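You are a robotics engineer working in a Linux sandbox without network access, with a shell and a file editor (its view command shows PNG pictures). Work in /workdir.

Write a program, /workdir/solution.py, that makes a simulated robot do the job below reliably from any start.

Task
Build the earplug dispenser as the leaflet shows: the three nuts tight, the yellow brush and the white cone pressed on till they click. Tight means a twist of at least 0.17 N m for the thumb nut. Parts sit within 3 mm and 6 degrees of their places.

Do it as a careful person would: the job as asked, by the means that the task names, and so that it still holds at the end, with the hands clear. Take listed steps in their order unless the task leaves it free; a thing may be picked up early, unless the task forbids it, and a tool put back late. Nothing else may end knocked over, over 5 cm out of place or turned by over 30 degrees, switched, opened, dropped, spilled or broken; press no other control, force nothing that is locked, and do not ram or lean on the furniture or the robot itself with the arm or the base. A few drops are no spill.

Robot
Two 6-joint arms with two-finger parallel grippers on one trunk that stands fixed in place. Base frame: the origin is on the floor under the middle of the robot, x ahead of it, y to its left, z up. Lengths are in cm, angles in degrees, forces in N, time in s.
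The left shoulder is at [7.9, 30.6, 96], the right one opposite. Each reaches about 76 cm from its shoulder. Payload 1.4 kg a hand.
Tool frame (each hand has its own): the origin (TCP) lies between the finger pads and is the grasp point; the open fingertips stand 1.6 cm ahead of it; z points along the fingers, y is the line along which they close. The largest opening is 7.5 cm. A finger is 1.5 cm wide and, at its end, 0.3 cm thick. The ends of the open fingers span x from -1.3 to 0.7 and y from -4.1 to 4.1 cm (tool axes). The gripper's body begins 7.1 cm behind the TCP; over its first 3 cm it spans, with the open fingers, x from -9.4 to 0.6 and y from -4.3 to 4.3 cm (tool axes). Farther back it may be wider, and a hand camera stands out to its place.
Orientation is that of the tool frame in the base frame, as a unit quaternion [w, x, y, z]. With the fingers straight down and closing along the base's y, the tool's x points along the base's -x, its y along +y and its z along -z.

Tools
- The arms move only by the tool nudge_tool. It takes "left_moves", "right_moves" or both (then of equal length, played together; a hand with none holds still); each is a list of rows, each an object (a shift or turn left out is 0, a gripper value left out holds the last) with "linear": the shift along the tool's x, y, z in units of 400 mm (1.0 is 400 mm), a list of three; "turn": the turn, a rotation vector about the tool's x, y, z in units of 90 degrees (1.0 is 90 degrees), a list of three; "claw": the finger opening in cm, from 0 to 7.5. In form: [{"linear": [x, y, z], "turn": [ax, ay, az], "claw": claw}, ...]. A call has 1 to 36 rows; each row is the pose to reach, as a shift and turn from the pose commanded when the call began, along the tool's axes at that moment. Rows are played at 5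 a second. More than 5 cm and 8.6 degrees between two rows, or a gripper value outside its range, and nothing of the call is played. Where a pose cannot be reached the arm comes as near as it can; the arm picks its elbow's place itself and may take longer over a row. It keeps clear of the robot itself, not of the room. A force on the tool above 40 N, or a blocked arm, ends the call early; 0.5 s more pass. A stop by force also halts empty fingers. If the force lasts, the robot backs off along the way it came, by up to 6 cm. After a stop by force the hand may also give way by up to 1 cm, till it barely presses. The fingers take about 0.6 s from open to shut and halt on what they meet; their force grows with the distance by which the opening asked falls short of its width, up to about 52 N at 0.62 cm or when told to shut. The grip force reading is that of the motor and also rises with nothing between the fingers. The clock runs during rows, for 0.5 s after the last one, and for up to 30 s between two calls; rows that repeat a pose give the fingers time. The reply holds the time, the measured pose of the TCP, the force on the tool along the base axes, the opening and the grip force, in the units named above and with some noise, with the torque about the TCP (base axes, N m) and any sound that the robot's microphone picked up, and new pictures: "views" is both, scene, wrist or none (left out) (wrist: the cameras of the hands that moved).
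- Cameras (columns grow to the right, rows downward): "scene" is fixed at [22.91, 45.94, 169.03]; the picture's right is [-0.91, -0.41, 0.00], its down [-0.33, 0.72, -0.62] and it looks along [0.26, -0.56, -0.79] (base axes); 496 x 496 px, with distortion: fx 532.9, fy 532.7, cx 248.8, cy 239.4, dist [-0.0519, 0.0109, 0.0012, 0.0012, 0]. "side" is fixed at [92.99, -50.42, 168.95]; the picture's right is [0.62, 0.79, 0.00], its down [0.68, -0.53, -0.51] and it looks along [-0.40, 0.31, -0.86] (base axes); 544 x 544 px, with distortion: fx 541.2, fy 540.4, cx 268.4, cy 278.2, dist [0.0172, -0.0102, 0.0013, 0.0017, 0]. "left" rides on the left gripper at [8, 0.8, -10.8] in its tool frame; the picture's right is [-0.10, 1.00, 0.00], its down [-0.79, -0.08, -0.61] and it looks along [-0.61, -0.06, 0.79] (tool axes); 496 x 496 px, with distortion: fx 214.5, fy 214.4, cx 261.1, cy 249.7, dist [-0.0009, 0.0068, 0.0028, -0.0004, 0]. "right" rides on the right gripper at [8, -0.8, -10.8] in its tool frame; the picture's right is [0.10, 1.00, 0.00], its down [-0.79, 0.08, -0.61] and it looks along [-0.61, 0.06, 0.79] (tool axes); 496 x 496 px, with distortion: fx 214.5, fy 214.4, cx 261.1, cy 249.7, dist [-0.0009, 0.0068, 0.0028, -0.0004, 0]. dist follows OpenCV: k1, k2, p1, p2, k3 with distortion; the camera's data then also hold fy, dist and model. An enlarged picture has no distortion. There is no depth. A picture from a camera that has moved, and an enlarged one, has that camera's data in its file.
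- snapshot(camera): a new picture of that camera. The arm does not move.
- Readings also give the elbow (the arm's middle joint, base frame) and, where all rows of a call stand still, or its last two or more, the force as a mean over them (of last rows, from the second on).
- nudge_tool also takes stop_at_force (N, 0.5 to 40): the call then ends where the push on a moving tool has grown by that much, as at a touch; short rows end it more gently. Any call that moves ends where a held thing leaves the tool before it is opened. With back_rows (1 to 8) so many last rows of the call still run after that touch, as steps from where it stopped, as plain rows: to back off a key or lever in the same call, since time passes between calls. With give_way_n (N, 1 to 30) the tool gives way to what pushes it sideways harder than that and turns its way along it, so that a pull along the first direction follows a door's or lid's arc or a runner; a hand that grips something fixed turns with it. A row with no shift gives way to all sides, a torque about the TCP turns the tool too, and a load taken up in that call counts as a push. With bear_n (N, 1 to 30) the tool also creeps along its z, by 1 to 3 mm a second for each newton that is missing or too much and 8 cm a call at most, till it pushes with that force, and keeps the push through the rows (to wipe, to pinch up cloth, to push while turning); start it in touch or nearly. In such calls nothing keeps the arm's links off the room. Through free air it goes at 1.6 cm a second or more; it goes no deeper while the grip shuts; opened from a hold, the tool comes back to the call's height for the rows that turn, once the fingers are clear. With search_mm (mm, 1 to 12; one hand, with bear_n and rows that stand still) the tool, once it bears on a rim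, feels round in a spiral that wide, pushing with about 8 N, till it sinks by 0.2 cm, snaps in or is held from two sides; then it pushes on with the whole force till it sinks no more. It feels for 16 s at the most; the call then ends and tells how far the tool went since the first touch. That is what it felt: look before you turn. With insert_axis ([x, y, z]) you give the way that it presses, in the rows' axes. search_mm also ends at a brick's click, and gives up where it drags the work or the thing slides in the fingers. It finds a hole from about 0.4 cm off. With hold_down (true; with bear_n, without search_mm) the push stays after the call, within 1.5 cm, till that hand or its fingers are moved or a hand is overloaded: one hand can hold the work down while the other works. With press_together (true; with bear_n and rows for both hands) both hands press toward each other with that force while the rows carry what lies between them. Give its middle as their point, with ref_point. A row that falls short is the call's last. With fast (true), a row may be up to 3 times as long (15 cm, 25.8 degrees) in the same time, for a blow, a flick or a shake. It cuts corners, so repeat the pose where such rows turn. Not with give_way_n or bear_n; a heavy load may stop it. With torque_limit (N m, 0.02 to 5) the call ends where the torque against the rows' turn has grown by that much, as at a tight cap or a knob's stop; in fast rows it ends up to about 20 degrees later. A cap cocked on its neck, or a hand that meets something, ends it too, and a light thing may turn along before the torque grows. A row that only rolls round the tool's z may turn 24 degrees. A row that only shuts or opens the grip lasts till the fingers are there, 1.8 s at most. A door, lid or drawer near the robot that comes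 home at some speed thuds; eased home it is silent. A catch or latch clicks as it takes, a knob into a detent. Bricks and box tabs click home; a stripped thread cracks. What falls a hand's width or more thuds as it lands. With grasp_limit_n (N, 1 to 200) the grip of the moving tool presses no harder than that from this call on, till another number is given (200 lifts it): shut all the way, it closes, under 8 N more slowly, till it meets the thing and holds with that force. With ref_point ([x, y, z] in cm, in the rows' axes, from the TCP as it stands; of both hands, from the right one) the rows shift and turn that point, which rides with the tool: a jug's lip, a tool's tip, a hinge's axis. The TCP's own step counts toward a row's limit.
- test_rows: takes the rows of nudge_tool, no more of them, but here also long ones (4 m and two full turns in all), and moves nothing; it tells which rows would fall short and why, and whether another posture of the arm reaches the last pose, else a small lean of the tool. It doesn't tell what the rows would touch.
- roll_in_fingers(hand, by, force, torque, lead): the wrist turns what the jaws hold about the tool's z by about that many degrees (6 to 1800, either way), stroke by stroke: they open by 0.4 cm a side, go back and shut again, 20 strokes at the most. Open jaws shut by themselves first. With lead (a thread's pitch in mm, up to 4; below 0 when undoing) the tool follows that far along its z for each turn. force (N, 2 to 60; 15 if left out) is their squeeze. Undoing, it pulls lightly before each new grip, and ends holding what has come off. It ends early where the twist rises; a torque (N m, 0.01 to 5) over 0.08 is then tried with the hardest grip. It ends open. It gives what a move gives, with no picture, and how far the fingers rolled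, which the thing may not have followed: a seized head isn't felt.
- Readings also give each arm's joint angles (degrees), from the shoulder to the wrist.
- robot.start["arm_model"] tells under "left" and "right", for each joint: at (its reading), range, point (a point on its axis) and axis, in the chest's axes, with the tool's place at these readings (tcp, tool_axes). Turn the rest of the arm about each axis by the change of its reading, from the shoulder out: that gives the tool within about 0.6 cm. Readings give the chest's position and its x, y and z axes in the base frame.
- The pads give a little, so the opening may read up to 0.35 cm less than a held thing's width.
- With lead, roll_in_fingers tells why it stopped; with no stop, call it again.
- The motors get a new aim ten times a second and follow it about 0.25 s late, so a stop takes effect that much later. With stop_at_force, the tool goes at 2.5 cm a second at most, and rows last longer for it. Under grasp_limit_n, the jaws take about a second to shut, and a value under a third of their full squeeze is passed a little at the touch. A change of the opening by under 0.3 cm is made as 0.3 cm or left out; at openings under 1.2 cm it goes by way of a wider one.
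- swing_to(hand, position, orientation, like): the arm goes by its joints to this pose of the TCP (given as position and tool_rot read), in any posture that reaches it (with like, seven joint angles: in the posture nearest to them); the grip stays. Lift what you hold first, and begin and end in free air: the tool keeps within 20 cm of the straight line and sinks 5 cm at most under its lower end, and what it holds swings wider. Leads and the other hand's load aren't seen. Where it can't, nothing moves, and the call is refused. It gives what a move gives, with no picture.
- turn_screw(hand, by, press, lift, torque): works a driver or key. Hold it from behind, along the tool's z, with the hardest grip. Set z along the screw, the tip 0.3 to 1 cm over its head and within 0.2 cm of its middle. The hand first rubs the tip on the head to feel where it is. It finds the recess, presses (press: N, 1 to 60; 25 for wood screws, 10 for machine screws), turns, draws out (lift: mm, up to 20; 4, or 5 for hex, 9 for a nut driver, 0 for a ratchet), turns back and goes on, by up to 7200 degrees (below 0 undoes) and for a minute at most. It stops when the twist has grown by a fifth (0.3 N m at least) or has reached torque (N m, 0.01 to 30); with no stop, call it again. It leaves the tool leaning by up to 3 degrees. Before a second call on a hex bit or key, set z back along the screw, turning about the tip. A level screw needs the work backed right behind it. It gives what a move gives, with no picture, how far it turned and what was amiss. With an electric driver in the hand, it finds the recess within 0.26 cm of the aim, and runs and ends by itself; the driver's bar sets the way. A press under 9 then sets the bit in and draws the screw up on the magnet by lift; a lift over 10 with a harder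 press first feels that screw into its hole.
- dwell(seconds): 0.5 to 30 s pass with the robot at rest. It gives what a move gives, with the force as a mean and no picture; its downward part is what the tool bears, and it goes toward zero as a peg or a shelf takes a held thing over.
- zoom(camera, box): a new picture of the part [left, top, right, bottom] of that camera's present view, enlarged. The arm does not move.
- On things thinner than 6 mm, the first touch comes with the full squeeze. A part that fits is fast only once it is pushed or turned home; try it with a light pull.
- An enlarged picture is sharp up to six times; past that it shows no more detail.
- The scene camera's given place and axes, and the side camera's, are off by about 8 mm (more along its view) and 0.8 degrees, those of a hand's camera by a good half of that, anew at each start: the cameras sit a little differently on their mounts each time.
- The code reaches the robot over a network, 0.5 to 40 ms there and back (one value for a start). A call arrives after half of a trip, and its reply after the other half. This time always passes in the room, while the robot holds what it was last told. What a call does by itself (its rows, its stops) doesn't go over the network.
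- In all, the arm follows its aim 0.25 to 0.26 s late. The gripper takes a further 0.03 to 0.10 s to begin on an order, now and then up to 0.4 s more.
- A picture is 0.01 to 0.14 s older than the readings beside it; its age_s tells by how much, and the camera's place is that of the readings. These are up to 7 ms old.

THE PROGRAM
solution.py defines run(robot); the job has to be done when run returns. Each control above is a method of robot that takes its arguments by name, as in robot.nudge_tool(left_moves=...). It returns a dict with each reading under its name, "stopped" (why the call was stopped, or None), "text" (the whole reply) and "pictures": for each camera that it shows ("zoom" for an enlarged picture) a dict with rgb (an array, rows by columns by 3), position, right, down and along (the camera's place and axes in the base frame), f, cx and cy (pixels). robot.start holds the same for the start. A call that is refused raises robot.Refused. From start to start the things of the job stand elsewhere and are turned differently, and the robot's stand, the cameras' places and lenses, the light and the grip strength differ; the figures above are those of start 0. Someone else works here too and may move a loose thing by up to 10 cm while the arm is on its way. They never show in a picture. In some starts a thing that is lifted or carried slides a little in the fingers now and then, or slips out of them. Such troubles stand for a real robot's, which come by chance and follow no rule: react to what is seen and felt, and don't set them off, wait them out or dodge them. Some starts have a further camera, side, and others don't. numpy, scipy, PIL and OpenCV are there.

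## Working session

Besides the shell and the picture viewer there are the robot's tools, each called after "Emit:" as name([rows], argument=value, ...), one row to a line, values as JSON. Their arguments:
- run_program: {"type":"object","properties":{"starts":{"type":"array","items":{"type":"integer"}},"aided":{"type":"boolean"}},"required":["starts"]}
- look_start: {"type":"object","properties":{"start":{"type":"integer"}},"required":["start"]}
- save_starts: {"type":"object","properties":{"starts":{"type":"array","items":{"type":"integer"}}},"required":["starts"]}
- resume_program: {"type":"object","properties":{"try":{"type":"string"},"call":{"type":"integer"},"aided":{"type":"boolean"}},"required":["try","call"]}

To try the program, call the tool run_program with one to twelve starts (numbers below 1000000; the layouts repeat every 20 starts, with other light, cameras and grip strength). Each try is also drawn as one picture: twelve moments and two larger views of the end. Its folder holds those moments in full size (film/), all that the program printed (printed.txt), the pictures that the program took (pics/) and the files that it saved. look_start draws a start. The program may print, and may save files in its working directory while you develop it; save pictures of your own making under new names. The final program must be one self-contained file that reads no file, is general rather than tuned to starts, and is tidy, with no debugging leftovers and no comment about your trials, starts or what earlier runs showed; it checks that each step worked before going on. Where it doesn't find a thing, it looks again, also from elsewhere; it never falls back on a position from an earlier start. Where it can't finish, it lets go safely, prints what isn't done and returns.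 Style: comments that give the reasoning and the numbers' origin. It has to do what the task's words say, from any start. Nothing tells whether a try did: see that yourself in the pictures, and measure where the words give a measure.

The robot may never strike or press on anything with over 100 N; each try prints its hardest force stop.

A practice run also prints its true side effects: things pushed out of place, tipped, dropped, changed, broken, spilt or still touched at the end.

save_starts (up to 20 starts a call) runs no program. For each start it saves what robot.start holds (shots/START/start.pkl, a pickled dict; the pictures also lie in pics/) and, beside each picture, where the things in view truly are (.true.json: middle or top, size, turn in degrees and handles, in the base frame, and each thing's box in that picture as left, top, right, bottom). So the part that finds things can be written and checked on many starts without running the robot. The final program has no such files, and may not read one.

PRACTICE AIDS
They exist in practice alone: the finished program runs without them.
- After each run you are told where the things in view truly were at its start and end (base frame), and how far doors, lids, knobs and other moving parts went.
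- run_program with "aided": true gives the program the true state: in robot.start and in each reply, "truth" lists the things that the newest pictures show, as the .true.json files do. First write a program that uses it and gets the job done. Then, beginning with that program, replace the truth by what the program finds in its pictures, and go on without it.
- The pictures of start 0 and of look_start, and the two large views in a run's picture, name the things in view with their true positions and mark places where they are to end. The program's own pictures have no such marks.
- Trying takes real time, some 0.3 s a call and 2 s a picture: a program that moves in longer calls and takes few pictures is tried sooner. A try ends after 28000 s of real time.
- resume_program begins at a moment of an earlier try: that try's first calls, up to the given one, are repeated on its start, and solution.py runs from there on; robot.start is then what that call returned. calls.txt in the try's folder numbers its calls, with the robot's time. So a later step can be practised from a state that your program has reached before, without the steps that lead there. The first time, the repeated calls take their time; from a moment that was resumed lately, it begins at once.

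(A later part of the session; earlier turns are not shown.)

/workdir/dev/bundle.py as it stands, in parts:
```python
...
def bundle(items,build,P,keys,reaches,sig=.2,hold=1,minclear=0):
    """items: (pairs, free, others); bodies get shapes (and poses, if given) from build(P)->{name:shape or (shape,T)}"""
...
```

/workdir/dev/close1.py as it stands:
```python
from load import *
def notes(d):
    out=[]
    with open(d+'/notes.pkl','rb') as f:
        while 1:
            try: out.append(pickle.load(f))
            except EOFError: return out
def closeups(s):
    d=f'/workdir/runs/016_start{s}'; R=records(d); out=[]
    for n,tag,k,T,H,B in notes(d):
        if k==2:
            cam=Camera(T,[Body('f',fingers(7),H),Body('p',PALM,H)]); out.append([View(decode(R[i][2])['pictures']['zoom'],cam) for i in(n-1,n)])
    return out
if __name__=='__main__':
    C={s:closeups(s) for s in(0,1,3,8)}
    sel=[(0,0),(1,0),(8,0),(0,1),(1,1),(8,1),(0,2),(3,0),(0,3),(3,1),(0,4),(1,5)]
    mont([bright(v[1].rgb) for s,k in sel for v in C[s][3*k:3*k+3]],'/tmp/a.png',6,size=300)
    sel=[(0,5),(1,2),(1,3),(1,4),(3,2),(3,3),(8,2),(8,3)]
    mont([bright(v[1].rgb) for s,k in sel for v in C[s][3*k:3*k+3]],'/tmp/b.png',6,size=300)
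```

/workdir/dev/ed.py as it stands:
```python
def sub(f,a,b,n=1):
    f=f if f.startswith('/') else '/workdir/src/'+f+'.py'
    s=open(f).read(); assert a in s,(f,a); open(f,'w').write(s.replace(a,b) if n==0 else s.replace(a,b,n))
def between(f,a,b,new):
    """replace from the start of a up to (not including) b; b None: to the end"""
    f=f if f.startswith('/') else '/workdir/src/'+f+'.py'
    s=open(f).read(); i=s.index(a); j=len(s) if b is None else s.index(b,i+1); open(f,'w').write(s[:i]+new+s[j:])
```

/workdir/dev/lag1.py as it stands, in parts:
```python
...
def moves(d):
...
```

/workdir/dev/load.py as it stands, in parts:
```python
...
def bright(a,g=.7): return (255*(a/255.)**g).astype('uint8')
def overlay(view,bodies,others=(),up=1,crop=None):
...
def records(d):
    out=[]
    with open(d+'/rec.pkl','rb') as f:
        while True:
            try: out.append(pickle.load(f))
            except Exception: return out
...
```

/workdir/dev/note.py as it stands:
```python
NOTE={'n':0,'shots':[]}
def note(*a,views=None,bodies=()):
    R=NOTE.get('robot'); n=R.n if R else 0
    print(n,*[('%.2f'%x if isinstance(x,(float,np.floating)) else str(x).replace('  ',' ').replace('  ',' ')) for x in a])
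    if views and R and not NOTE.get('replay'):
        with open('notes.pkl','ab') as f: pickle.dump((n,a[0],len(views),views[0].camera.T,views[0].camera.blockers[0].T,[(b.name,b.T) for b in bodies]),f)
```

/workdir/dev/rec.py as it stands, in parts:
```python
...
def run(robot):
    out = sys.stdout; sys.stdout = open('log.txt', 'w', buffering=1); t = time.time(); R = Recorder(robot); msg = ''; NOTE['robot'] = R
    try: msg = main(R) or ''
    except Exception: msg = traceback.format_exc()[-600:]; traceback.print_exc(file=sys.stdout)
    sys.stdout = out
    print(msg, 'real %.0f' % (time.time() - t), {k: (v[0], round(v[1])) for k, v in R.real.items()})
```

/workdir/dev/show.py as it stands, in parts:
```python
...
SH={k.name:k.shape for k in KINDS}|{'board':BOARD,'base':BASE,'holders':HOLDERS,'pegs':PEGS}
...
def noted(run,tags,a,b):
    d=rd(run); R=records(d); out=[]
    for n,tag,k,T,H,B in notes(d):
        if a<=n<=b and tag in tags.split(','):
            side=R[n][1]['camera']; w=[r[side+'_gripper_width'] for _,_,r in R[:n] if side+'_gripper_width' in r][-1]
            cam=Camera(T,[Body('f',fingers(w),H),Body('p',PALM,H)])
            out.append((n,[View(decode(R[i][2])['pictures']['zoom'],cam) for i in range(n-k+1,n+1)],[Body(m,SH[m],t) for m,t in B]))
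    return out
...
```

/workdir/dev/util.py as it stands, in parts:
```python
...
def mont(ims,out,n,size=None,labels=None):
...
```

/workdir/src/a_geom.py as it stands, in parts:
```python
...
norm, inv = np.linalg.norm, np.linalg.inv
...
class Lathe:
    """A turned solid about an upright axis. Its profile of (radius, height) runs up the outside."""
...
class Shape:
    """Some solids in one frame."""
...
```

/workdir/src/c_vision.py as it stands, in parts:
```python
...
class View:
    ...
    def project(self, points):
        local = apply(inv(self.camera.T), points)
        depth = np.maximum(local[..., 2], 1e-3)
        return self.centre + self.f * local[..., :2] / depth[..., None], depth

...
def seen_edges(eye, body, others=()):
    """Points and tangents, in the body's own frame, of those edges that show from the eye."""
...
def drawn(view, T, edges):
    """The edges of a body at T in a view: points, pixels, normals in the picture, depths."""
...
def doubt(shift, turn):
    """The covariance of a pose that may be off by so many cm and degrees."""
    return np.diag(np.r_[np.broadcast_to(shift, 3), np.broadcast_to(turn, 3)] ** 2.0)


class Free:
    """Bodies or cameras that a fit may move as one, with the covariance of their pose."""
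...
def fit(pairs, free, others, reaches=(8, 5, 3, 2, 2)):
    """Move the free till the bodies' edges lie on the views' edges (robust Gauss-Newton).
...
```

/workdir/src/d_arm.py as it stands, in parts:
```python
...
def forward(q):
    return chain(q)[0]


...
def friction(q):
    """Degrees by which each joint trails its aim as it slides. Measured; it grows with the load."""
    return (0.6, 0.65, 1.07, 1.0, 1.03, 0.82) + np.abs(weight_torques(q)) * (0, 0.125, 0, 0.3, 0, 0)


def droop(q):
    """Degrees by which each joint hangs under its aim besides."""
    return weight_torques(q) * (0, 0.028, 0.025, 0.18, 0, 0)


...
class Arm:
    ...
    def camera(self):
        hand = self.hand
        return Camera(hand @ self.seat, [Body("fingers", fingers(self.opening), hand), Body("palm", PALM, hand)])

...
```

```bash
cd /workdir/dev; cat lag1.py; cat m_nut2.py; grep -n "turn\|grip" ../runs/020_start8/log.txt | cut -c1-160 | tail -22; tail -22 ../runs/021_start8/log.txt | cut -c1-220
```

```text
from show import *
def moves(d):
    out=[]; A=Arm.__new__(Arm); aim={}; q={}
    for i,(n,k,r) in enumerate(records(d)):
        if n=='zoom': continue
        for side in('right','left'):
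            A.side=side; q1=A.motor_angles(r)
            if n=='start' or (n=='swing_to' and k['hand']==side): aim[side]=forward(q.get(side,q1))
            M=k.get(side+'_moves')
            if M:
                T=np.array([aim[side]@pose(np.array(m['linear'])*40,rot(np.array(m['turn'])*90)) for m in M]); aim[side]=T[-1]; a,b=inverse(T)
                out.append(dict(i=i,side=side,q0=q[side],q1=q1,aims=a,beyond=b[-1],grip=r[side+'_grip_force'],r=r))
            q[side]=q1
    return out
if __name__=='__main__':
    D={d:moves(d) for d in sorted(glob.glob('/workdir/runs/017_*'))}; P=[]
    for small in(0,1):
      for j in range(6):
        S=[]
        for (d,M),c in zip(D.items(),'rgbk'):
            M=[m for m in M if len(m['aims'])>3 and abs(m['aims'][-2]-m['aims'][-1])[j]>.3 and (len(m['aims'])==4)==small and m['side']=='right' and abs(m['q1']-m['q0'])[j]>.1]
            S.append(([m['beyond'] if j in(0,4,5) else weight_torques(m['q1'])[j] for m in M],[np.clip((m['aims'][-2]-m['q1'])[j],-4,4) for m in M],c))
        P.append(plot(S,title=f'J{j+1} small={small}',w=300,h=330))
    mont(P,'/tmp/a.png',6)
def extra(r): return [l for l in r['text'].split('\n') if not l.startswith(('clock','left_','right_','chest','right joints','left joints'))]
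def main(robot):
    B=restore(robot,'/workdir/runs/017_start8/ck_443.pkl',Handling); k=NUT; pl=pose(NUT.places[2])
    L=plan(B,[p for p in B.loose if p.kind is k][:2],pl); L=B.take(L); A=L.arm; p=L.part; top=raised(pl,k.entry)
    S=widest_sweep(A,pl,B.relief(p)); note('sweep',len(S))
    L.goal=raised(L.goal,.7); B.put(L,pl); B.look_at_held(A,[extent(p,1)]); B.let_go(A); z=9.92
    def wrench(aim,sense):
        J=A.rates(A.angles,pl[:3,3]+UP); J[:3]=np.degrees(J[:3])/100
        return np.linalg.solve(J.T,(aim-A.rest(A.q)-friction(A.q)*sense)*STIFFNESS)
    slack=np.diag(1/np.array([.25,.25,.2,2,2,5]))
    for i in range(30):
        S2=raised(S,z-9.3)
        if i%3==0:
            m=len(S)//2; B.travel(A,raised(S2[m],2),4.4); V=B.look(A,[extent(p,1)]); p.T=raised(pl,z-9.3); B.refit(p,V[1:],.3,3); z=p.T[2,3]; note('NUT z',z); save(B); S2=raised(S,z-9.3)
        else: m=len(S)-1
        A.follow(paced(np.r_[[A.angles],A.solve(np.r_[raised(S2[m::-1],1.3),S2[:1]])[0]],4),4.4); A.settle(S2[0],PAD,slack,4)
        A.claw(0,1,grasp_limit_n=12); H=A.hand; w=A.opening; f=A.reply['right_grip_force']
        path=paced(A.solve(np.array([pl@pose(R=rot(-UP*5*a))@inv(pl)@H for a in range(len(S))]))[0],3.5); way,aims=A.lead(path)
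        r=A.send(aims+[aims[-1]]*2,None,way[:-3]); note('turn',w,f,difference(A.hand,H),wrench(aims[-1],np.sign(path[-1]-path[-2])),r['right_wrist_torque'],extra(r)); A.claw(3.2,1)
    save(B)
46:76 turn 2.31 13.80 [ -0.39 0.97 -0.09 -0.9 -0.21 -104.72] [ 0.82 1.18 0.13 -0.01 0.24 -0.36] [-0.08, 0.03, 0.12] []
52:84 turn 2.31 13.20 [ -0.43 1.09 -0.11 -1.02 -0.35 -104.86] [ 0.29 0.51 0.21 0.09 0.13 -0.17] [-0.04, 0.09, 0.08] []
54:90 turn 2.35 14.10 [ -0.44 1.13 -0.1 -1.31 -0.46 -104.98] [-3.65 -1.9 -0.13 0.32 -0.8 0.62] [0.0, 0.05, 0.1] []
56:95 turn 2.31 13.10 [ -0.42 0.95 -0.1 -1.11 -0.4 -105.04] [-3.34 -1.72 -0.07 0.28 -0.72 0.56] [-0.04, 0.0, 0.06] []
62:103 turn 2.31 11.90 [ -0.41 0.96 -0.08 -1.15 -0.38 -104.9 ] [-0.89 -0.46 -0.12 0.16 -0.23 0.13] [-0.08, 0.1, 0.08] []
64:107 turn 2.33 13.30 [ -0.44 1.  -0.09 -0.75 -0.29 -104.92] [-0.67 0.43 0.32 0.08 -0.01 -0.09] [-0.08, 0.08, 0.08] []
66:112 turn 2.31 13.60 [ -0.44 1.04 -0.1 -0.65 -0.24 -105.01] [-0.21 0.74 0.33 0.03 0.08 -0.16] [0.03, 0.09, 0.07] []
72:121 turn 2.31 13.00 [ -0.41 1.09 -0.1 -1.05 -0.68 -105.13] [-1.22 -0.27 0.48 0.24 -0.08 0.1 ] [-0.09, 0.06, 0.06] []
74:125 turn 2.33 13.70 [ -0.38 0.94 -0.1 -0.9 -0.55 -104.94] [ 0.96 1.26 0.62 0.08 0.43 -0.39] [-0.09, 0.05, 0.11] []
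76:130 turn 2.31 13.20 [ -0.51 1.1 -0.09 -1.  -0.49 -104.73] [ 2.4 2.34 0.58 -0.02 0.74 -0.74] [-0.05, 0.04, 0.11] []
82:138 turn 2.30 11.90 [ -0.37 0.92 -0.11 -1.02 -0.73 -105.04] [-0.41 0.49 0.78 0.21 0.21 -0.16] [-0.07, -0.02, 0.08] []
84:145 turn 2.33 13.70 [ -0.37 0.95 -0.12 -0.9 -0.49 -105.08] [-0.43 0.48 0.54 0.13 0.1 -0.11] [-0.1, -0.01, 0.09] []
86:150 turn 2.30 13.20 [ -0.17 0.95 -0.03 -0.05 -0.33 -105.08] [-1.95 1.57 0.92 -0.01 0.03 -0.27] [-0.04, 0.01, 0.14] []
92:158 turn 2.33 13.70 [ -0.07 0.82 -0.06 0.13 -0.61 -105.46] [-2.53 0.91 1.52 0.14 0.08 -0.09] [-0.03, 0.02, 0.14] []
94:164 turn 2.33 12.90 [ -0.13 0.82 -0.03 -0.39 -0.64 -104.94] [-0.75 2.02 1.17 0.07 0.38 -0.51] [-0.03, 0.02, 0.17] []
96:168 turn 2.33 13.60 [ -0.2  0.85 -0.05 -0.24 -0.44 -105.09] [ 1.19 2.38 0.93 -0.06 0.63 -0.62] [0.01, 0.01, 0.18] []
102:176 turn 2.35 13.30 [ -0.14 0.91 0.04 -0.2 -0.63 -104.97] [ 1.19 3.16 1.03 -0.07 0.76 -0.84] [-0.02, 0.02, 0.16] []
104:181 turn 2.33 13.60 [ -0.3  1.  -0.09 -0.36 -0.59 -105.23] [-2.66 0.04 1.09 0.21 -0.12 0.09] [-0.04, 0.06, 0.13] []
106:187 turn 2.33 13.10 [ -0.28 0.89 -0.03 -0.54 -0.47 -105.21] [-3.24 -0.59 0.31 0.19 -0.5 0.31] [0.01, 0.0, 0.16] []
112:195 turn 2.35 14.00 [ -0.12 0.88 -0.04 -0.52 -0.67 -105.64] [-6.91 -1.69 0.6 0.32 -1.13 0.83] [-0.02, 0.02, 0.14] []
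114:199 turn 2.33 13.00 [ -0.24 0.89 -0.03 -1.02 -0.75 -105.42] [-3.74 -0.48 0.26 0.23 -0.6 0.37] [-0.01, 0.02, 0.14] []
116:204 turn 2.33 12.80 [ 0.  0.64 0.01 -0.57 -0.79 -105.61] [-1.81 1.28 0.63 0.07 -0.04 -0.11] [-0.02, 0.03, 0.15] []
92 settle 2 1.02
105 grip 20 21.30 [([62.8, -12.0, 82.3], -91.0)] 
 [[ -0.88 -2.59 -4.21 -5.57 -7.4 -8.48 -10.42 -11.59 -13.13 -14.72 0. ]
 [ 0.11 0.11 0.1 0.08 0.1 0.09 0.07 0.08 0.08 0.11 0.08]]
108 [([62.8, -12.0, 82.3], -91.0)]
112 settle 3 1.23
125 grip 32 32.50 [([62.8, -12.0, 82.3], -91.0)] 
 [[ -0.69 -2.41 -3.89 -5.42 -6.99 -8.59 -10.27 -11.49 -13.41 -14.58 0. ]
 [ 0.1 0.11 0.1 0.09 0.04 0.1 0.1 0.1 0.1 0.16 0.16]]
128 [([62.8, -12.0, 82.3], -91.0)]
130 settle 1 0.89
143 grip 200 52.30 [([62.8, -12.0, 82.3], -91.0)] 
 [[ -0.89 -2.74 -4.06 -5.73 -6.88 -8.53 -10.04 -11.7 -12.8 -14.34 0. ]
 [ 0.19 0.16 0.15 0.14 0.11 0.08 0.05 0.12 0.17 0.14 0.09]]
146 [([62.8, -12.0, 82.3], -92.0)]
148 settle 1 0.40
161 grip 200 52.30 [([62.8, -12.0, 82.3], -92.0)] 
 [[ -1.19 -2.45 -3.95 -5.96 -7.23 -8.54 -9.93 -11.73 -13.02 -14.51 0. ]
 [ 0.11 0.12 0.14 0.09 0.1 0.04 0.09 0.09 0.12 0.14 0.14]]
164 [([62.8, -12.0, 82.3], -92.0)]
168 0.15 [ -0.24 0.49 -0.11 0.03 0.32 -23.67] [0.13, -0.04, 0.15] [] [([62.8, -12.0, 82.3], -92.0)]
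173 0.30 [ -0.19 0.45 -0.11 -0.04 -0.02 -23.42] [-0.08, -0.04, 0.09] [] [([62.8, -12.0, 82.3], -92.0)]
```

```bash
cd /workdir/dev; cat > /tmp/t.py <<'E'
import sys; sys.path.insert(0,'/workdir/dev')
from lag1 import *
M={m['i']:m for m in moves('/workdir/runs/021_start8')}
for i in (38,39,40,41):
    m=M[i]; print(i,len(m['aims']),'clock',m['r']['clock'],'real',m['r']['real'],'beyond',m['beyond']); print(' q0',m['q0']); 
    if i<40: print(m['aims'])
    print(' q1',m['q1'],'rest-q',m['aims'][-1]-m['q1'],'fr',friction(m['q1']),droop(m['q1']))
print(M[39]['r']['text'])
E
python /tmp/t.py
```

```text
Traceback (most recent call last):
  File "/tmp/t.py", line 3, in <module>
    M={m['i']:m for m in moves('/workdir/runs/021_start8')}
                         ~~~~~^^^^^^^^^^^^^^^^^^^^^^^^^^^^
  File "/workdir/dev/lag1.py", line 7, in moves
    A.side=side; q1=A.motor_angles(r)
                    ~~~~~~~~~~~~~~^^^
  File "/workdir/src/d_arm.py", line 120, in motor_angles
    q = np.array(reply[self.side + "_joint angles"])[[0, 1, 3, 4, 5, 6]] - (0, 0, 90, 0, 90, 0)
                 ~~~~~^^^^^^^^^^^^^^^^^^^^^^^^^^^^^
KeyError: 'right_joint angles'
```

```bash
cd /workdir/dev; python - <<'E'
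from ed import *
sub('/workdir/dev/lag1.py',"if n=='zoom': continue","if 'right_elbow' not in r: continue")
sub('/workdir/dev/lag1.py',"def moves(d):","def moves(d,ck=None):")
sub('/workdir/dev/lag1.py',"            M=k.get","            if n=='start' and ck: aim[side]=forward(pickle.load(open(ck,'rb'))['arms'][side=='left']['aim'])\n            M=k.get")
E
sed -i "s#moves('/workdir/runs/021_start8')#moves('/workdir/runs/021_start8','/workdir/runs/017_start8/ck_443.pkl')#" /tmp/t.py; python /tmp/t.py
```

```text
38 18 clock 790.6 real 21.039061069488525 beyond -2.461883295163247
 q0 [ 14.57  52.79 -28.3   31.39  42.69 -43.  ]
[[ 14.42  52.9  -28.98  32.93  43.75 -43.78]
 [ 15.62  48.2  -22.75  25.86  40.34 -38.25]
 [ 16.65  44.34 -14.62  16.27  35.05 -29.68]
 [ 17.89  41.5   -8.58   8.96  29.1  -22.05]
 [ 19.32  39.41  -4.13   3.54  22.61 -15.16]
 [ 20.92  37.95  -1.01  -0.25  15.74  -8.81]
 [ 22.63  37.04   0.93  -2.58   8.6   -2.82]
 [ 24.41  36.64   1.74  -3.53   1.32   2.98]
 [ 25.31  38.76   0.53  -1.96  -2.34   5.86]
 [ 26.21  40.88  -0.68  -0.39  -5.99   8.74]
 [ 27.96  41.52  -2.07   1.31 -13.21  14.61]
 [ 29.62  42.72  -4.61   4.4  -20.22  20.76]
 [ 31.14  44.52  -8.4    9.01 -26.89  27.35]
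 [ 32.49  47.02 -13.62  15.35 -33.11  34.57]
 [ 33.63  50.4  -20.65  23.7  -38.72  42.62]
 [ 34.55  55.06 -30.2   34.53 -43.57  51.66]
 [ 34.92  58.11 -36.41  41.14 -45.67  56.59]
 [ 34.92  58.11 -36.41  41.14 -45.67  56.59]]
 q1 [ 34.36  56.26 -35.08  39.92 -45.    55.4 ] rest-q [ 0.57  1.85 -1.33  1.22 -0.67  1.19] fr [0.6  2.26 1.07 1.22 1.03 0.82] [0.   0.36 0.14 0.13 0.   0.  ]
39 23 clock 796.0 real 4.808844089508057 beyond -3.7095927908651447
 q0 [ 34.36  56.26 -35.08  39.92 -45.    55.4 ]
[[ 34.92  58.11 -36.41  41.14 -45.67  56.59]
 [ 34.24  55.72 -36.92  41.78 -44.61  56.59]
 [ 33.56  53.32 -37.43  42.43 -43.56  56.58]
 [ 33.18  50.01 -29.66  34.25 -41.47  49.99]
 [ 32.25  45.27 -19.86  23.25 -36.61  40.95]
 [ 31.11  41.84 -12.7   14.82 -31.    32.91]
 [ 29.77  39.33  -7.39   8.44 -24.78  25.69]
 [ 28.25  37.52  -3.55   3.8  -18.11  19.1 ]
 [ 26.59  36.31  -0.98   0.69 -11.1   12.95]
 [ 24.84  35.66   0.42  -1.01  -3.88   7.08]
 [ 23.04  35.54   0.71  -1.39   3.43   1.32]
 [ 22.15  37.8   -0.77   0.47   7.07  -1.58]
 [ 21.26  40.06  -2.25   2.33  10.71  -4.48]
 [ 19.55  41.03  -4.21   4.62  17.85 -10.47]
 [ 17.96  42.59  -7.37   8.36  24.72 -16.82]
 [ 16.52  44.8  -11.89  13.73  31.2  -23.71]
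 [ 15.28  47.82 -18.03  20.99  37.16 -31.34]
 [ 14.25  51.91 -26.35  30.53  42.44 -39.91]
 [ 13.82  54.54 -31.65  36.35  44.78 -44.6 ]
 [ 14.42  54.88 -28.53  32.55  43.75 -43.78]
 [ 14.42  55.15 -27.87  31.63  43.75 -43.78]
 [ 14.42  55.15 -27.87  31.63  43.75 -43.78]
 [ 14.42  52.92 -28.94  32.87  43.75 -43.78]]
 q1 [ 14.68  52.92 -27.99  31.    42.5  -42.6 ] rest-q [-0.26 -0.01 -0.94  1.87  1.25 -1.17] fr [0.6  2.23 1.07 1.26 1.03 0.82] [ 0.    0.35  0.15  0.15 -0.    0.  ]
40 18 clock 802.1 real 20.94758439064026 beyond -2.4684080104331727
 q0 [ 14.68  52.92 -27.99  31.    42.5  -42.6 ]
 q1 [ 34.19  55.99 -34.28  38.92 -44.69  55.  ] rest-q [ 0.73  2.14 -2.08  2.17 -0.97  1.59] fr [0.6  2.26 1.07 1.22 1.03 0.82] [ 0.    0.36  0.14  0.13  0.   -0.  ]
41 23 clock 807.5 real 4.465883493423462 beyond -3.716334057100717
 q0 [ 34.19  55.99 -34.28  38.92 -44.69  55.  ]
 q1 [ 14.67  53.18 -28.51  31.32  42.49 -42.9 ] rest-q [-0.25 -0.25 -0.39  1.5   1.26 -0.88] fr [0.6  2.23 1.07 1.26 1.03 0.82] [ 0.    0.36  0.15  0.15 -0.   -0.  ]
clock: 796.0
left_position: [25.4, 40.83, 103.58]
left_tool_rot: [0.135, -0.236, 0.962, 0.025]
left_ft_force: [0.6, 0.1, -1.0]
left_wrist_torque: [0.0, 0.0, 0.04]
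left_gripper_width: 4.05
left_grip_force: 0.1
left_joint angles: [-29.9, -14.3, 0.0, 103.6, 75.0, 88.4, -2.1]
left_elbow: [2.1, 27.71, 121.6]
right_position: [59.11, -6.74, 87.26]
right_tool_rot: [0.349, -0.52, 0.731, 0.271]
right_ft_force: [2.0, -0.6, 0.3]
right_wrist_torque: [0.0, -0.02, -0.04]
right_gripper_width: 3.83
right_grip_force: 0.0
right_joint angles: [14.7, 52.9, 0.0, 62.0, 31.0, 47.5, -42.6]
right_elbow: [28.3, -24.19, 111.9]
right joints allow a turn about the tool's z of: [160.0, -70.0]
chest position: [-0.03, -0.01, 96.02]
chest axes: [[1.0, 0.0, 0.0], [0.0, 1.0, 0.0], [0.0, 0.0, 1.0]]
```

```bash
cd /workdir/dev; cat > /tmp/t.py <<'E'
import sys; sys.path.insert(0,'/workdir/dev')
from load import *
for d,a,b in(('020_start8',1,30),('020_start8',98,113),('017_start8',70,101)):
  R=records('/workdir/runs/'+d); c=0; out=[]
  for i,(n,k,r) in enumerate(R):
    if 'clock' in r and n!='zoom':
        if a<=i<=b: out.append('%d:%d/%.1f/%.1f/%d'%(i,len(k.get('right_moves',[])),r['clock']-c,r.get('real',0),r['right_grip_force']))
        c=r['clock']
    elif a<=i<=b: out.append('z%.1f'%r['real'])
  print(d,'  '.join(out))
E
python /tmp/t.py
```

```text
020_start8 1:19/4.9/2.3/0  z1.1  z1.0  4:9/3.4/1.5/0  5:7/1.9/1.0/0  6:4/1.3/0.7/0  7:4/1.4/0.6/0  8:6/1.9/4.3/53  9:9/2.4/2.5/53  10:19/4.5/3.7/52  z0.8  z0.9  13:7/2.3/2.0/52  z0.8  z0.8  16:4/1.8/1.3/52  17:4/1.3/1.2/52  18:4/1.4/1.1/52  19:4/1.3/2.1/53  20:7/2.0/5.2/52  z0.9  z1.4  23:3/1.8/2.0/0  24:11/2.7/1.5/0  25:13/3.2/2.3/0  z0.9  z1.0  28:19/5.1/3.0/0  29:4/1.3/0.8/0  30:1/2.2/5.6/9
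020_start8 z0.8  z0.9  100:17/4.8/2.6/0  101:4/1.4/0.8/0  102:1/2.2/5.2/11  103:24/5.3/22.3/12  104:1/1.0/3.8/0  105:26/5.8/7.0/0  106:1/2.1/6.0/13  107:24/5.4/22.0/12  108:1/0.7/2.7/0  109:26/5.8/6.1/0  110:4/1.3/0.7/0  111:1/2.3/4.2/13  112:24/5.4/23.1/13  113:1/1.0/3.7/0
017_start8 z0.6  71:24/8.3/4.1/0  z1.4  z0.7  74:9/2.9/1.3/0  75:9/2.3/1.5/0  76:4/1.3/0.9/0  77:4/1.4/1.4/0  78:4/1.3/0.8/0  79:4/1.4/0.8/0  80:6/1.9/1.4/52  81:9/2.4/2.4/52  82:28/6.2/4.9/52  z1.3  z0.7  85:7/2.2/1.6/53  86:4/1.3/1.2/53  87:4/1.4/1.2/53  z0.8  z0.7  90:4/1.6/1.1/52  91:4/1.4/1.1/52  92:4/1.3/1.6/53  93:4/1.6/1.7/52  94:4/1.3/1.8/53  95:17/4.0/7.6/52  96:5/1.6/3.3/53  97:5/1.5/2.8/53  98:3/1.4/0.9/0  99:11/2.7/1.5/0  z0.8  z0.6
```

```bash
cd /workdir/dev; grep "held\|sink\|down\|refit" ../runs/020_start8/log.txt | head -12; cat > /tmp/t.py <<'E'
import sys; sys.path.insert(0,'/workdir/dev')
from show import *
I=[]
for run in('021/8','020/8'):
    N=noted(run,'held',0,25)
    for n,V,B in N[:2] if run[2]=='1' else N[1:2]: I+= [bright(V[1].rgb),overlay(V[1],B,V[1].camera.blockers)]
mont(I[::2]+I[1::2],'/tmp/a.png',3,size=496)
E
python /tmp/t.py
```

```text
3 refit thumb nut 0.90 [-17.49 -16.74 0.07] 0.04
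12 held thumb nut 0.69 [-0.07 -0. 0.03 -0.12 0.75 0.1 ] [0.04 0.03 0.01 0.27 0.24 0.1 ]
15 held thumb nut 0.70 [-0.05 -0. 0.07 0.05 -0.18 -0.04] [0.04 0.03 0.01 0.24 0.25 0.1 ]
19 sink -0.72 [-0.04 0.04 0.36 -0.01 1.39 -0.8 ] [-0.4, 0.6, -0.7]
20 down -0.02 [ 0.01 0.03 -0.02 -0.17 0.38 0.01] [3.9, 1.1, 2.9]
22 held thumb nut 0.72 [ 0.03 0. -0.04 0.17 -0.28 -0.14] [0.04 0.03 0.01 0.24 0.22 0.1 ]
27 refit thumb nut 0.72 [-2.26 -6.2 9.91] 1.45
45 refit thumb nut 0.66 [-2.24 -6.21 9.84] 0.24
62 refit thumb nut 0.68 [-2.27 -6.23 9.72] 1.31
80 refit thumb nut 0.73 [-1.88 -6.05 9.61] 1.76
99 refit thumb nut 0.79 [-1.9 -6.06 9.54] 0.73
116 refit thumb nut 0.77 [-2.11 -6.19 9.45] 1.35
```

View /tmp/a.png

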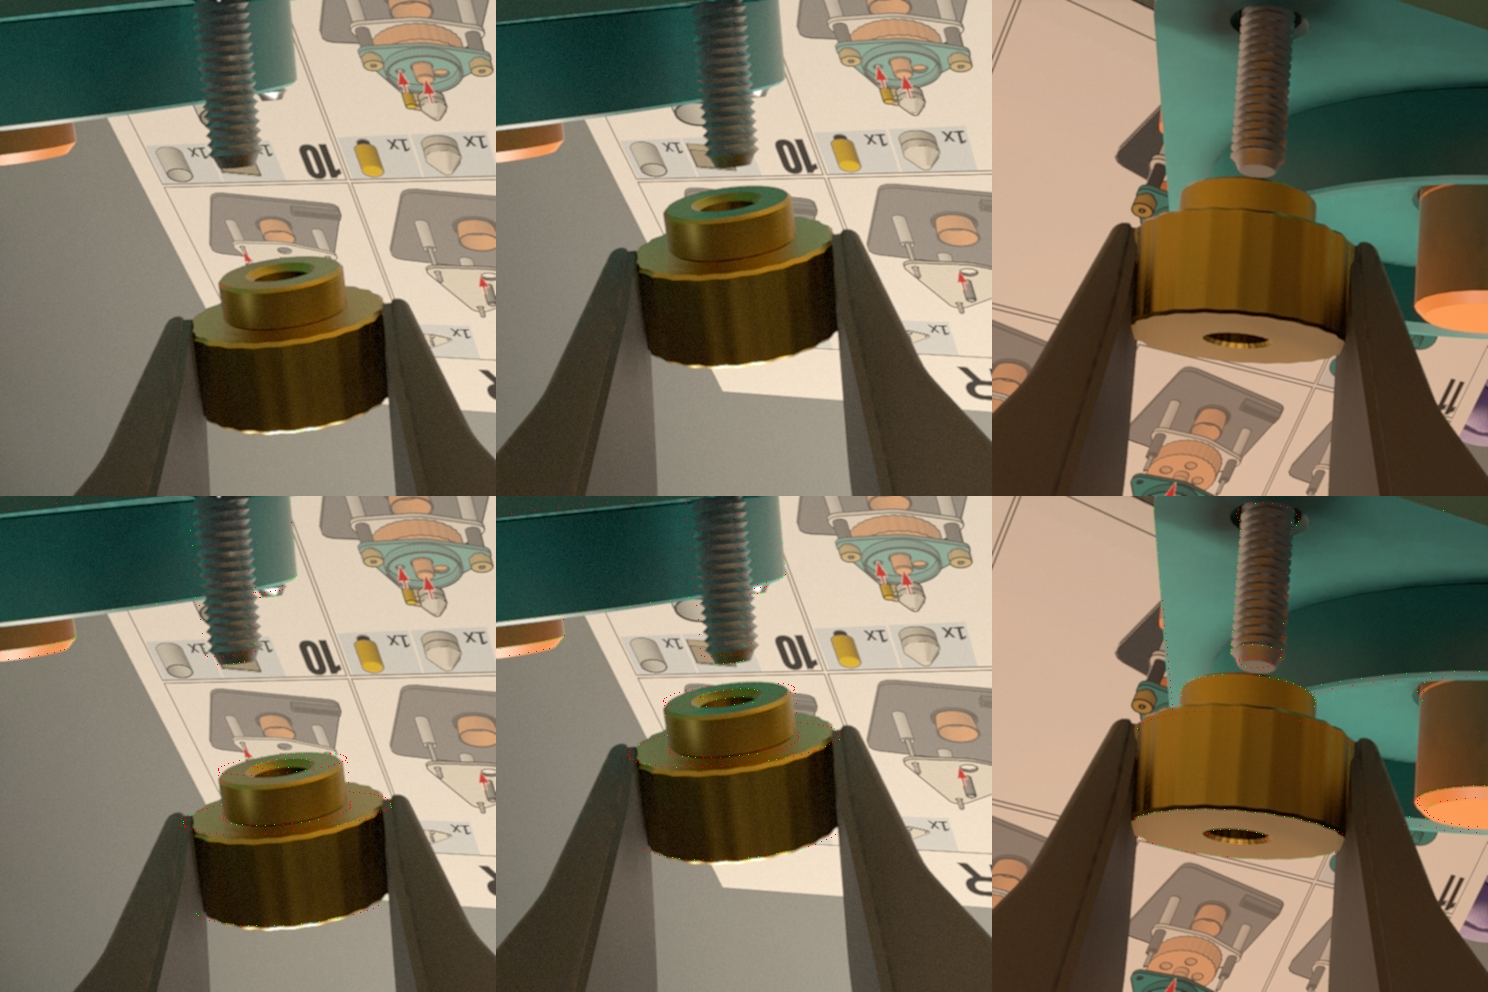

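```bash
cd /workdir/dev; cat dims.py; cat close1.py; sed -n 1,60p close2.py; cat util.py
```

```text
from load import *
from scipy.spatial import cKDTree
def fit_dims(views,build,P,keys,cams,reach,poses=None,freebody=(),cam_prior=(1,1),sig=.3,others=(),start=None):
    """one GN step on dimensions P[keys], cameras and free bodies. build(P)->list of Body"""
    def mk(P):
        B=build(P)
        for b in B:
            if poses and b.name in poses: b.T=poses[b.name]
        return B
    B=mk(P); D=.002
    BP={k:mk({**P,k:P[k]+D}) for k in keys}
    dep={(k,i):not(np.array_equal(b.T,c.T) and all(np.array_equal(s.table,t.table) for s,t in zip(b.shape.solids,c.shape.solids))) for k in keys for i,(b,c) in enumerate(zip(B,BP[k]))}
    n=len(keys)+6*len(cams)+6*len(freebody); Js=[];O=[];W=[]
    for cam in {v.camera for v in views}:
        eye=cam.T[:3,3]
        for i,b in enumerate(B):
            if hasattr(cam,'only') and b.name not in cam.only: continue
            BB=[x for x in B if not hasattr(cam,'only') or x.name in cam.only]
            E=seen_edges(eye,b,BB+list(others)+getattr(cam,'others',[]))
            if not len(E): continue
            pert={}
            for k in keys:
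                if dep[k,i]:
                    c=BP[k][i]; X=apply(c.T,c.shape.edges(apply(inv(c.T),eye))[:,0]); pert[k]=(cKDTree(X),X)
            for v in views:
                if v.camera is not cam: continue
                X,px,nr,d=drawn(v,b.T,E)
                if not len(X): continue
                o,c=edge_offsets(v,px,nr,reach); g=pixel_rates(v,X,px,nr,d); J=np.zeros((len(X),n))
                for j,k in enumerate(keys):
                    if k in pert:
                        dd,ix=pert[k][0].query(X); J[:,j]=np.where(dd<5*D,((pert[k][1][ix]-X)*g).sum(1)/D,0)
                if cam in cams:
                    j=len(keys)+6*cams.index(cam); J[:,j:j+6]=-np.c_[g,np.radians(np.cross(X-eye,g))]
                if b.name in freebody:
                    j=len(keys)+6*len(cams)+6*freebody.index(b.name); J[:,j:j+6]=np.c_[g,np.radians(np.cross(X-b.T[:3,3],g))]
                Js.append(J);O.append(o);W.append(c/np.hypot(.4,.005*v.f/d)**2)
    J=np.concatenate(Js);O=np.concatenate(O);W=np.concatenate(W)
    pr=np.r_[[1/sig**2]*len(keys),([1/cam_prior[0]**2]*3+[1/cam_prior[1]**2]*3)*len(cams),([1]*3+[.01]*3)*len(freebody)]
    s=np.zeros(n)
    for wd in(1,.5,.35,.35):
        w=W/(1+((O-J@s)/max(wd*reach,1))**2)**2; H=J.T@(J*w[:,None])+np.diag(pr); s=np.linalg.solve(H,J.T@(w*O))
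    for j,k in enumerate(keys): P[k]+=s[j]
    for j,c in enumerate(cams): c.T=moved(c.T,*s[len(keys)+6*j:][:6].reshape(2,3))
    for j,nm in enumerate(freebody): poses[nm]=moved(poses[nm],*s[len(keys)+6*len(cams)+6*j:][:6].reshape(2,3))
    return mk(P),np.mean(abs(O[W>0])<1),np.sqrt(np.diag(np.linalg.inv(H)))[:len(keys)]
def coarse(view,bodies,reach,shrink,rolls=(0,),others=()):
    cam=view.camera; T0=cam.T; best=(-1,)
    E=[seen_edges(T0[:3,3],b,list(bodies)+list(others)) for b in bodies]
    for ro in rolls:
        cam.T=T0@pose(R=rot((0,0,ro)))
        d=[drawn(view,b.T,e) for b,e in zip(bodies,E)]
        s,sc=best_shift(view,np.concatenate([x[1] for x in d]),np.concatenate([x[2] for x in d]),reach,shrink)
        if sc>best[0]: best=(sc,cam.T@pose(R=rot(np.degrees([s[1]/view.f,-s[0]/view.f,0]))))
    cam.T=best[1]; return best[0]
from load import *
def notes(d):
    out=[]
    with open(d+'/notes.pkl','rb') as f:
        while 1:
            try: out.append(pickle.load(f))
            except EOFError: return out
def closeups(s):
    d=f'/workdir/runs/016_start{s}'; R=records(d); out=[]
    for n,tag,k,T,H,B in notes(d):
        if k==2:
            cam=Camera(T,[Body('f',fingers(7),H),Body('p',PALM,H)]); out.append([View(decode(R[i][2])['pictures']['zoom'],cam) for i in(n-1,n)])
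    return out
if __name__=='__main__':
    C={s:closeups(s) for s in(0,1,3,8)}
    sel=[(0,0),(1,0),(8,0),(0,1),(1,1),(8,1),(0,2),(3,0),(0,3),(3,1),(0,4),(1,5)]
    mont([bright(v[1].rgb) for s,k in sel for v in C[s][3*k:3*k+3]],'/tmp/a.png',6,size=300)
    sel=[(0,5),(1,2),(1,3),(1,4),(3,2),(3,3),(8,2),(8,3)]
    mont([bright(v[1].rgb) for s,k in sel for v in C[s][3*k:3*k+3]],'/tmp/b.png',6,size=300)
from bundle import *
from close1 import closeups
C={s:closeups(s) for s in(0,1,3,8)}
def cone(p):
    ribs=[r*heading(60*k+d)+UP*z for k in range(6) for d in(-p['d']*10,p['d']*10) for r,z in((p['r'],p['z1']),(p['r2'],p['z2']),(p['r3'],p['z3']))]
    return Shape(Lathe([(0,p['zb']),(p['b'],p['zb']),(p['b'],.1),(p['b2'],0),(p['r'],0),(p['r'],p['z1']),(p['r4'],p['z2']),(0,p['z2']+.01)]),Hull(ribs,step=.15))
def brush(p): return Shape(Lathe([(0,0),(p['s']-.08,0),(p['s'],.08),(p['s'],p['z1']),(p['r'],p['z1']),(p['r'],p['z2']-p['c']),(p['r']-p['c'],p['z2']),(0,p['z2'])],step=.1))
def nut(p): return Shape(Lathe([(p['b'],0),(p['s'],0),(p['s'],p['z1']),(p['r'],p['z1']),(p['r'],p['z2']),(p['b'],p['z2'])],step=.1))
def lid(p): return Shape(Lathe([(0,0),(p['s'],0),(p['s'],p['z1']),(p['r'],p['z1']),(p['r'],p['z2']),(p['r']-.2,p['z3']),(p['k'],p['z4']),(p['k'],p['z5']-p['c']),(p['k']-p['c'],p['z5']),(0,p['z5'])],step=.2))
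def tube(p): return Shape(pipe(p['b'],p['r'],(0,p['z']),step=.3),clear=True)
def ring(p): return Shape(Lathe([(p['b'],p['c']),(p['b']+p['c'],0),(p['r'],0),(p['r'],p['z']),(p['b']+p['c'],p['z']),(p['b'],p['z']-p['c'])],step=.1))
def cup(p): return Shape(Lathe([(0,0),(p['a'],0),(p['r'],p['z']),(p['b'],p['z']),(p['i'],p['f']),(0,p['f'])],step=.2))
def card(p): return Shape(box((-p['t'],p['t']),(-p['w'],p['w']),(0,p['z']),.15))
J={'cone':(cone,dict(d=.5,r=1.45,z1=1.2,r2=1.65,z2=1.8,r3=.4,z3=3.8,zb=1.2,b=1.12,b2=1.25,r4=1.25),[(0,0,(-13.5,-42,0.3)),(1,0,(-17,-29,1.6)),(8,0,(-17,-35.5,1.6))],CONE),
 'brush':(brush,dict(s=.38,z1=.7,r=.62,z2=2.5,c=.1),[(0,1,(-12.3,-13,1.1)),(1,1,(-21.5,-7,-.5)),(8,1,(-16,-5,1.2))],BRUSH),
 'nut':(nut,dict(b=.3,s=.75,z1=.5,r=1.18,z2=1.6),[(0,2,(-13,-6.2,.8)),(3,0,(-21.7,-2.5,0))],NUT),
 'lid':(lid,dict(s=3.65,z1=.8,r=4.2,z2=1.1,z3=1.25,k=1.05,z4=1.5,z5=3,c=.15),[(0,3,(-6,-32.5,1.5)),(3,1,(-17.4,-40,1))],LID),
 'tube':(tube,dict(b=3.75,r=4,z=8),[(0,4,(5,-40.2,3.6))],TUBE),'ring':(ring,dict(b=.66,c=.1,r=1.3,z=.6),[(3,3,(-7,32.5,1.1))],RING),
 'short':(ring,dict(b=.35,c=.12,r=.8,z=3),[(0,5,(-10.5,-23.5,1.5))],SHORT),'cup':(cup,dict(a=2.02,r=2.4,z=2.6,b=2.22,i=1.85,f=.25),[(1,4,(-14.5,15,1.3))],CUP),
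 'card':(card,dict(t=.15,w=2.8,z=4.2),[(1,3,(-16,5.5,2.1))],CARD)}
FIX=[Body(name, shape, np.eye(4)) for name, shape in (("board", BOARD), ("base", BASE), ("holders", HOLDERS), ("pegs", PEGS))]
ims=[]
for name in sys.argv[1:]:
    f,P,T,K=J[name]; items=[]; K=Kind(name,f(P),K.colour,K.rests)
    for s,k,X in T:
        V=[v[1] for v in C[s][3*k:3*k+3]]; res=[]
        tilt={('cone',0):122,('brush',1):90,('nut',3):90}.get((name,s),0)
        for az in(range(0,360,30) if tilt else [0]):
          for sp in((0,20,40) if name=='cone' else [0]):
            R=rot(tilt*heading(az))@rot(UP*sp); b=Part(K,pose(X-R@K.middle,R))
            F=Free([b],doubt(*((.35,8) if name not in('ring','card','short','cup') else (.1,1))),pose(X)); res.append((locate([(v,b) for v in V],F,FIX,.7,2),b.T))
        sh,T0=max(res,key=lambda r:r[0]); print(name,s,'%.2f'%sh,T0[:3,3],T0[:3,2])
        for v in V: b=Part(K,T0); items.append(([(v,b)],Free([b],doubt(.08,3)),FIX))
    bundle(items,lambda p:{name:f(p)},P,list(P),(10,10,8,6,5,4,3,3,2,2))
    print(np.array([i[0][0][1].T[2,3] for i in items]))
    ims+=[overlay(v,[b],FIX+v.camera.blockers)[60:440,60:440] for ((v,b),),_,_ in items][1::2]
mont(ims,'/tmp/a.png',5)
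from PIL import Image, ImageDraw
import numpy as np
def mont(ims,out,n,size=None,labels=None):
    ims=[Image.open(f).convert('RGB') if isinstance(f,str) else (Image.fromarray(f) if isinstance(f,np.ndarray) else f) for f in ims]
    if size: ims=[i.resize((size,int(size*i.height/i.width)),Image.LANCZOS) for i in ims]
    w=max(i.width for i in ims);h=max(i.height for i in ims)
    M=Image.new('RGB',(w*n,h*((len(ims)+n-1)//n)))
    d=ImageDraw.Draw(M)
    for k,i in enumerate(ims):
        M.paste(i,(k%n*w,k//n*h))
        if labels: d.text((k%n*w+3,k//n*h+3),str(labels[k]),fill=(255,255,0))
    M.save(out)
def plot(series,w=300,h=240,title=''):
    """series: list of (xs,ys,colour)"""
    import cv2
    im=np.full((h,w,3),255,'uint8'); X=np.concatenate([np.ravel(s[0]) for s in series]); Y=np.concatenate([np.ravel(s[1]) for s in series])
    fx=lambda x:int(28+(w-34)*(x-X.min())/(np.ptp(X)+1e-9)); fy=lambda y:int(h-14-(h-22)*(y-Y.min())/(np.ptp(Y)+1e-9))
    def ticks(V):
        st=10**np.floor(np.log10(np.ptp(V)/3+1e-9)); st*=[k for k in(1,2,5,10) if np.ptp(V)/st/k<=9][0]; return np.arange(np.ceil(V.min()/st)*st,V.max(),st)
    for y in ticks(Y): cv2.line(im,(26,fy(y)),(w,fy(y)),(210,)*3); cv2.putText(im,'%.3g'%round(y,6),(0,fy(y)+3),0,.3,(0,0,0))
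    for x in ticks(X): cv2.line(im,(fx(x),0),(fx(x),h-12),(225,)*3); cv2.putText(im,'%.3g'%round(x,6),(fx(x)-6,h-2),0,.3,(0,0,0))
    for xs,ys,c in series:
        c={'r':(230,0,0),'g':(0,160,0),'b':(0,0,255),'k':(0,0,0),'y':(230,190,0),'m':(200,0,200),'c':(0,180,200)}[c]
        for x,y in zip(np.ravel(xs),np.ravel(ys)): cv2.circle(im,(fx(x),fy(y)),2 if len(X)<600 else 1,c,-1)
    cv2.putText(im,title,(32,10),0,.35,(0,0,0)); return im
```

```bash
cd /workdir/dev; cat bundle.py; cat > dim3.py <<'E'
from bundle import *
from show import noted,SH
def collect(runs,name,tags='held,refit'):
    items=[]
    for run in runs:
        d=glob.glob('/workdir/runs/'+run.replace('/','_start'))[0]
        ns={int(l.split()[0]) for l in open(d+'/log.txt') if any(f' {t} {name} ' in l for t in tags.split(','))}
        for n,V,B in noted(run,tags,0,9999):
            if n in ns:
                v=V[-1]; c=[b for b in B if b.name==name]; b=min(c,key=lambda b:norm(v.project(b.T[:3,3])[0]-248))
                items.append(([(v,b)],Free([b],doubt(.08,3)),[x for x in B if x is not b]))
    return items
def go(name,f,P,runs,fixed=(),tags='held,refit',drop=()):
    items=[i for k,i in enumerate(collect(runs,name,tags)) if k not in drop]
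    bundle(items,lambda p:{name:f(p)},P,[k for k in P if k not in fixed],(8,6,5,4,3,3,2,2))
    print([round(fit(p,F,o,(3,2,2))[0],2) for p,F,o in items])
    mont([overlay(v,[b],o+v.camera.blockers) for ((v,b),),_,o in items][:12],'/tmp/a.png',4,size=400)
if __name__=='__main__':
    def nut(p): return Shape(Lathe([(p['b'],p['c']),(p['b']+p['c'],0),(p['s']-p['d'],0),(p['s'],p['d']),(p['s'],p['z1']),(p['r'],p['z1']),(p['r'],p['z2']),(p['b'],p['z2'])],step=.1))
    go('thumb nut',nut,dict(b=.31,c=.06,d=.05,s=.74,z1=.56,r=1.2,z2=1.58),['021/8','020/8','018/8'])
E
timeout 300 python dim3.py
```

```text
from sv3 import *
from scipy.spatial import cKDTree
def bundle(items,build,P,keys,reaches,sig=.2,hold=1,minclear=0):
    """items: (pairs, free, others); bodies get shapes (and poses, if given) from build(P)->{name:shape or (shape,T)}"""
    D=.002
    for it,reach in enumerate(reaches):
        S=build(P); SP={k:build({**P,k:P[k]+D}) for k in keys}; Js=[]; nk=len(keys)
        dep={(k,n):not all(np.array_equal(a.table,b.table) for a,b in zip(S[n].solids,SP[k][n].solids)) for k in keys for n in S}
        for ci,(pairs,F,others) in enumerate(items):
            for v,b in pairs: b.shape=S[b.name]
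            E=outlines(pairs,others); tr={}; Jc=[]
            for v,b in pairs:
                X,px,nr,d=drawn(v,b.T,E[v.camera,b])
                if not len(X): continue
                o,c=edge_offsets(v,px,nr,reach); g=pixel_rates(v,X,px,nr,d); J=np.zeros((len(X),nk+6))
                for j,k in enumerate(keys):
                    if k=='_u': J[:,j]=nr[:,0]
                    if k=='_v': J[:,j]=nr[:,1]
                    if dep[k,b.name]:
                        if (k,b,v.camera) not in tr:
                            Y=apply(b.T,SP[k][b.name].edges(apply(inv(b.T),v.camera.T[:3,3]))[:,0]); tr[k,b,v.camera]=cKDTree(Y),Y
                        t,Y=tr[k,b,v.camera]; dd,ix=t.query(X); J[:,j]=np.where(dd<5*D,((Y[ix]-X)*g).sum(1)/D,0)
                if '_u' in P: o=o-nr@(P['_u'],P['_v'])
                J[:,-6:]=F.rates(v,b,X,g); Jc.append(np.c_[J,o,c*(c>minclear)/np.hypot(.4,.005*v.f/d)**2/4])
            Js.append(np.concatenate(Jc).astype('f4'))
        n=nk+6*len(items); s=np.zeros(n)
        for wd in(1,.5,.35,.35):
            H=np.zeros((n,n)); b=np.zeros(n); H[:nk,:nk]=np.eye(nk)/(sig if it>=hold else 1e-5)**2
            for ci,(A,(pairs,F,others)) in enumerate(zip(Js,items)):
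                J,o,w=A[:,:-2].astype(float),A[:,-2],A[:,-1]; sl=slice(nk+6*ci,nk+6*ci+6); ix=np.r_[:nk,sl]
                H[sl,sl]+=F.stiffness; b[sl]+=F.stiffness@difference(F.start,F.T)
                w=w/(1+((o-J@s[ix])/max(wd*reach,1))**2)**2; H[np.ix_(ix,ix)]+=J.T@(J*w[:,None]); b[ix]+=J.T@(w*o)
            s=np.linalg.solve(H,b)
        for j,k in enumerate(keys): P[k]+=s[j]
        for ci,(pairs,F,others) in enumerate(items): F.move(s[nk+6*ci:][:6])
    print('share',np.array([np.mean((abs(A[:,-2])<1)&(A[:,-1]>0)) for A in Js])[:24]); print(', '.join('%s=%.3f'%(k,P[k]) for k in keys))Traceback (most recent call last):
  File "/workdir/dev/dim3.py", line 20, in <module>
    go('thumb nut',nut,dict(b=.31,c=.06,d=.05,s=.74,z1=.56,r=1.2,z2=1.58),['021/8','020/8','018/8'])
    ~~^^^^^^^^^^^^^^^^^^^^^^^^^^^^^^^^^^^^^^^^^^^^^^^^^^^^^^^^^^^^^^^^^^^^^^^^^^^^^^^^^^^^^^^^^^^^^^
  File "/workdir/dev/dim3.py", line 15, in go
    bundle(items,lambda p:{name:f(p)},P,[k for k in P if k not in fixed],(8,6,5,4,3,3,2,2))
    ~~~~~~^^^^^^^^^^^^^^^^^^^^^^^^^^^^^^^^^^^^^^^^^^^^^^^^^^^^^^^^^^^^^^^^^^^^^^^^^^^^^^^^^
  File "/workdir/dev/bundle.py", line 25, in bundle
    Js.append(np.concatenate(Jc).astype('f4'))
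              ~~~~~~~~~~~~~~^^^^
ValueError: need at least one array to concatenate
```

```bash
cd /workdir/dev; python - <<'E'
from ed import *
sub('/workdir/dev/dim3.py',"                items.append(","                if len(drawn(v,b.T,seen_edges(v.camera.T[:3,3],b,B+v.camera.blockers))[0])>30: items.append(")
E
timeout 300 python dim3.py
```

```text
share [0.52 0.51 0.51 0.83 0.63 0.56 0.62 0.56 0.55 0.56 0.52 0.6  0.56 0.54 0.58 0.63 0.57 0.67 0.62 0.55 0.59 0.47 0.69]
b=0.328, c=0.083, d=0.003, s=0.742, z1=0.510, r=1.204, z2=1.544
[np.float64(0.74), np.float64(0.67), np.float64(0.76), np.float64(0.97), np.float64(0.84), np.float64(0.79), np.float64(0.86), np.float64(0.82), np.float64(0.76), np.float64(0.79), np.float64(0.74), np.float64(0.79), np.float64(0.83), np.float64(0.73), np.float64(0.81), np.float64(0.79), np.float64(0.85), np.float64(0.88), np.float64(0.73), np.float64(0.68), np.float64(0.77), np.float64(0.73), np.float64(0.8)]
```

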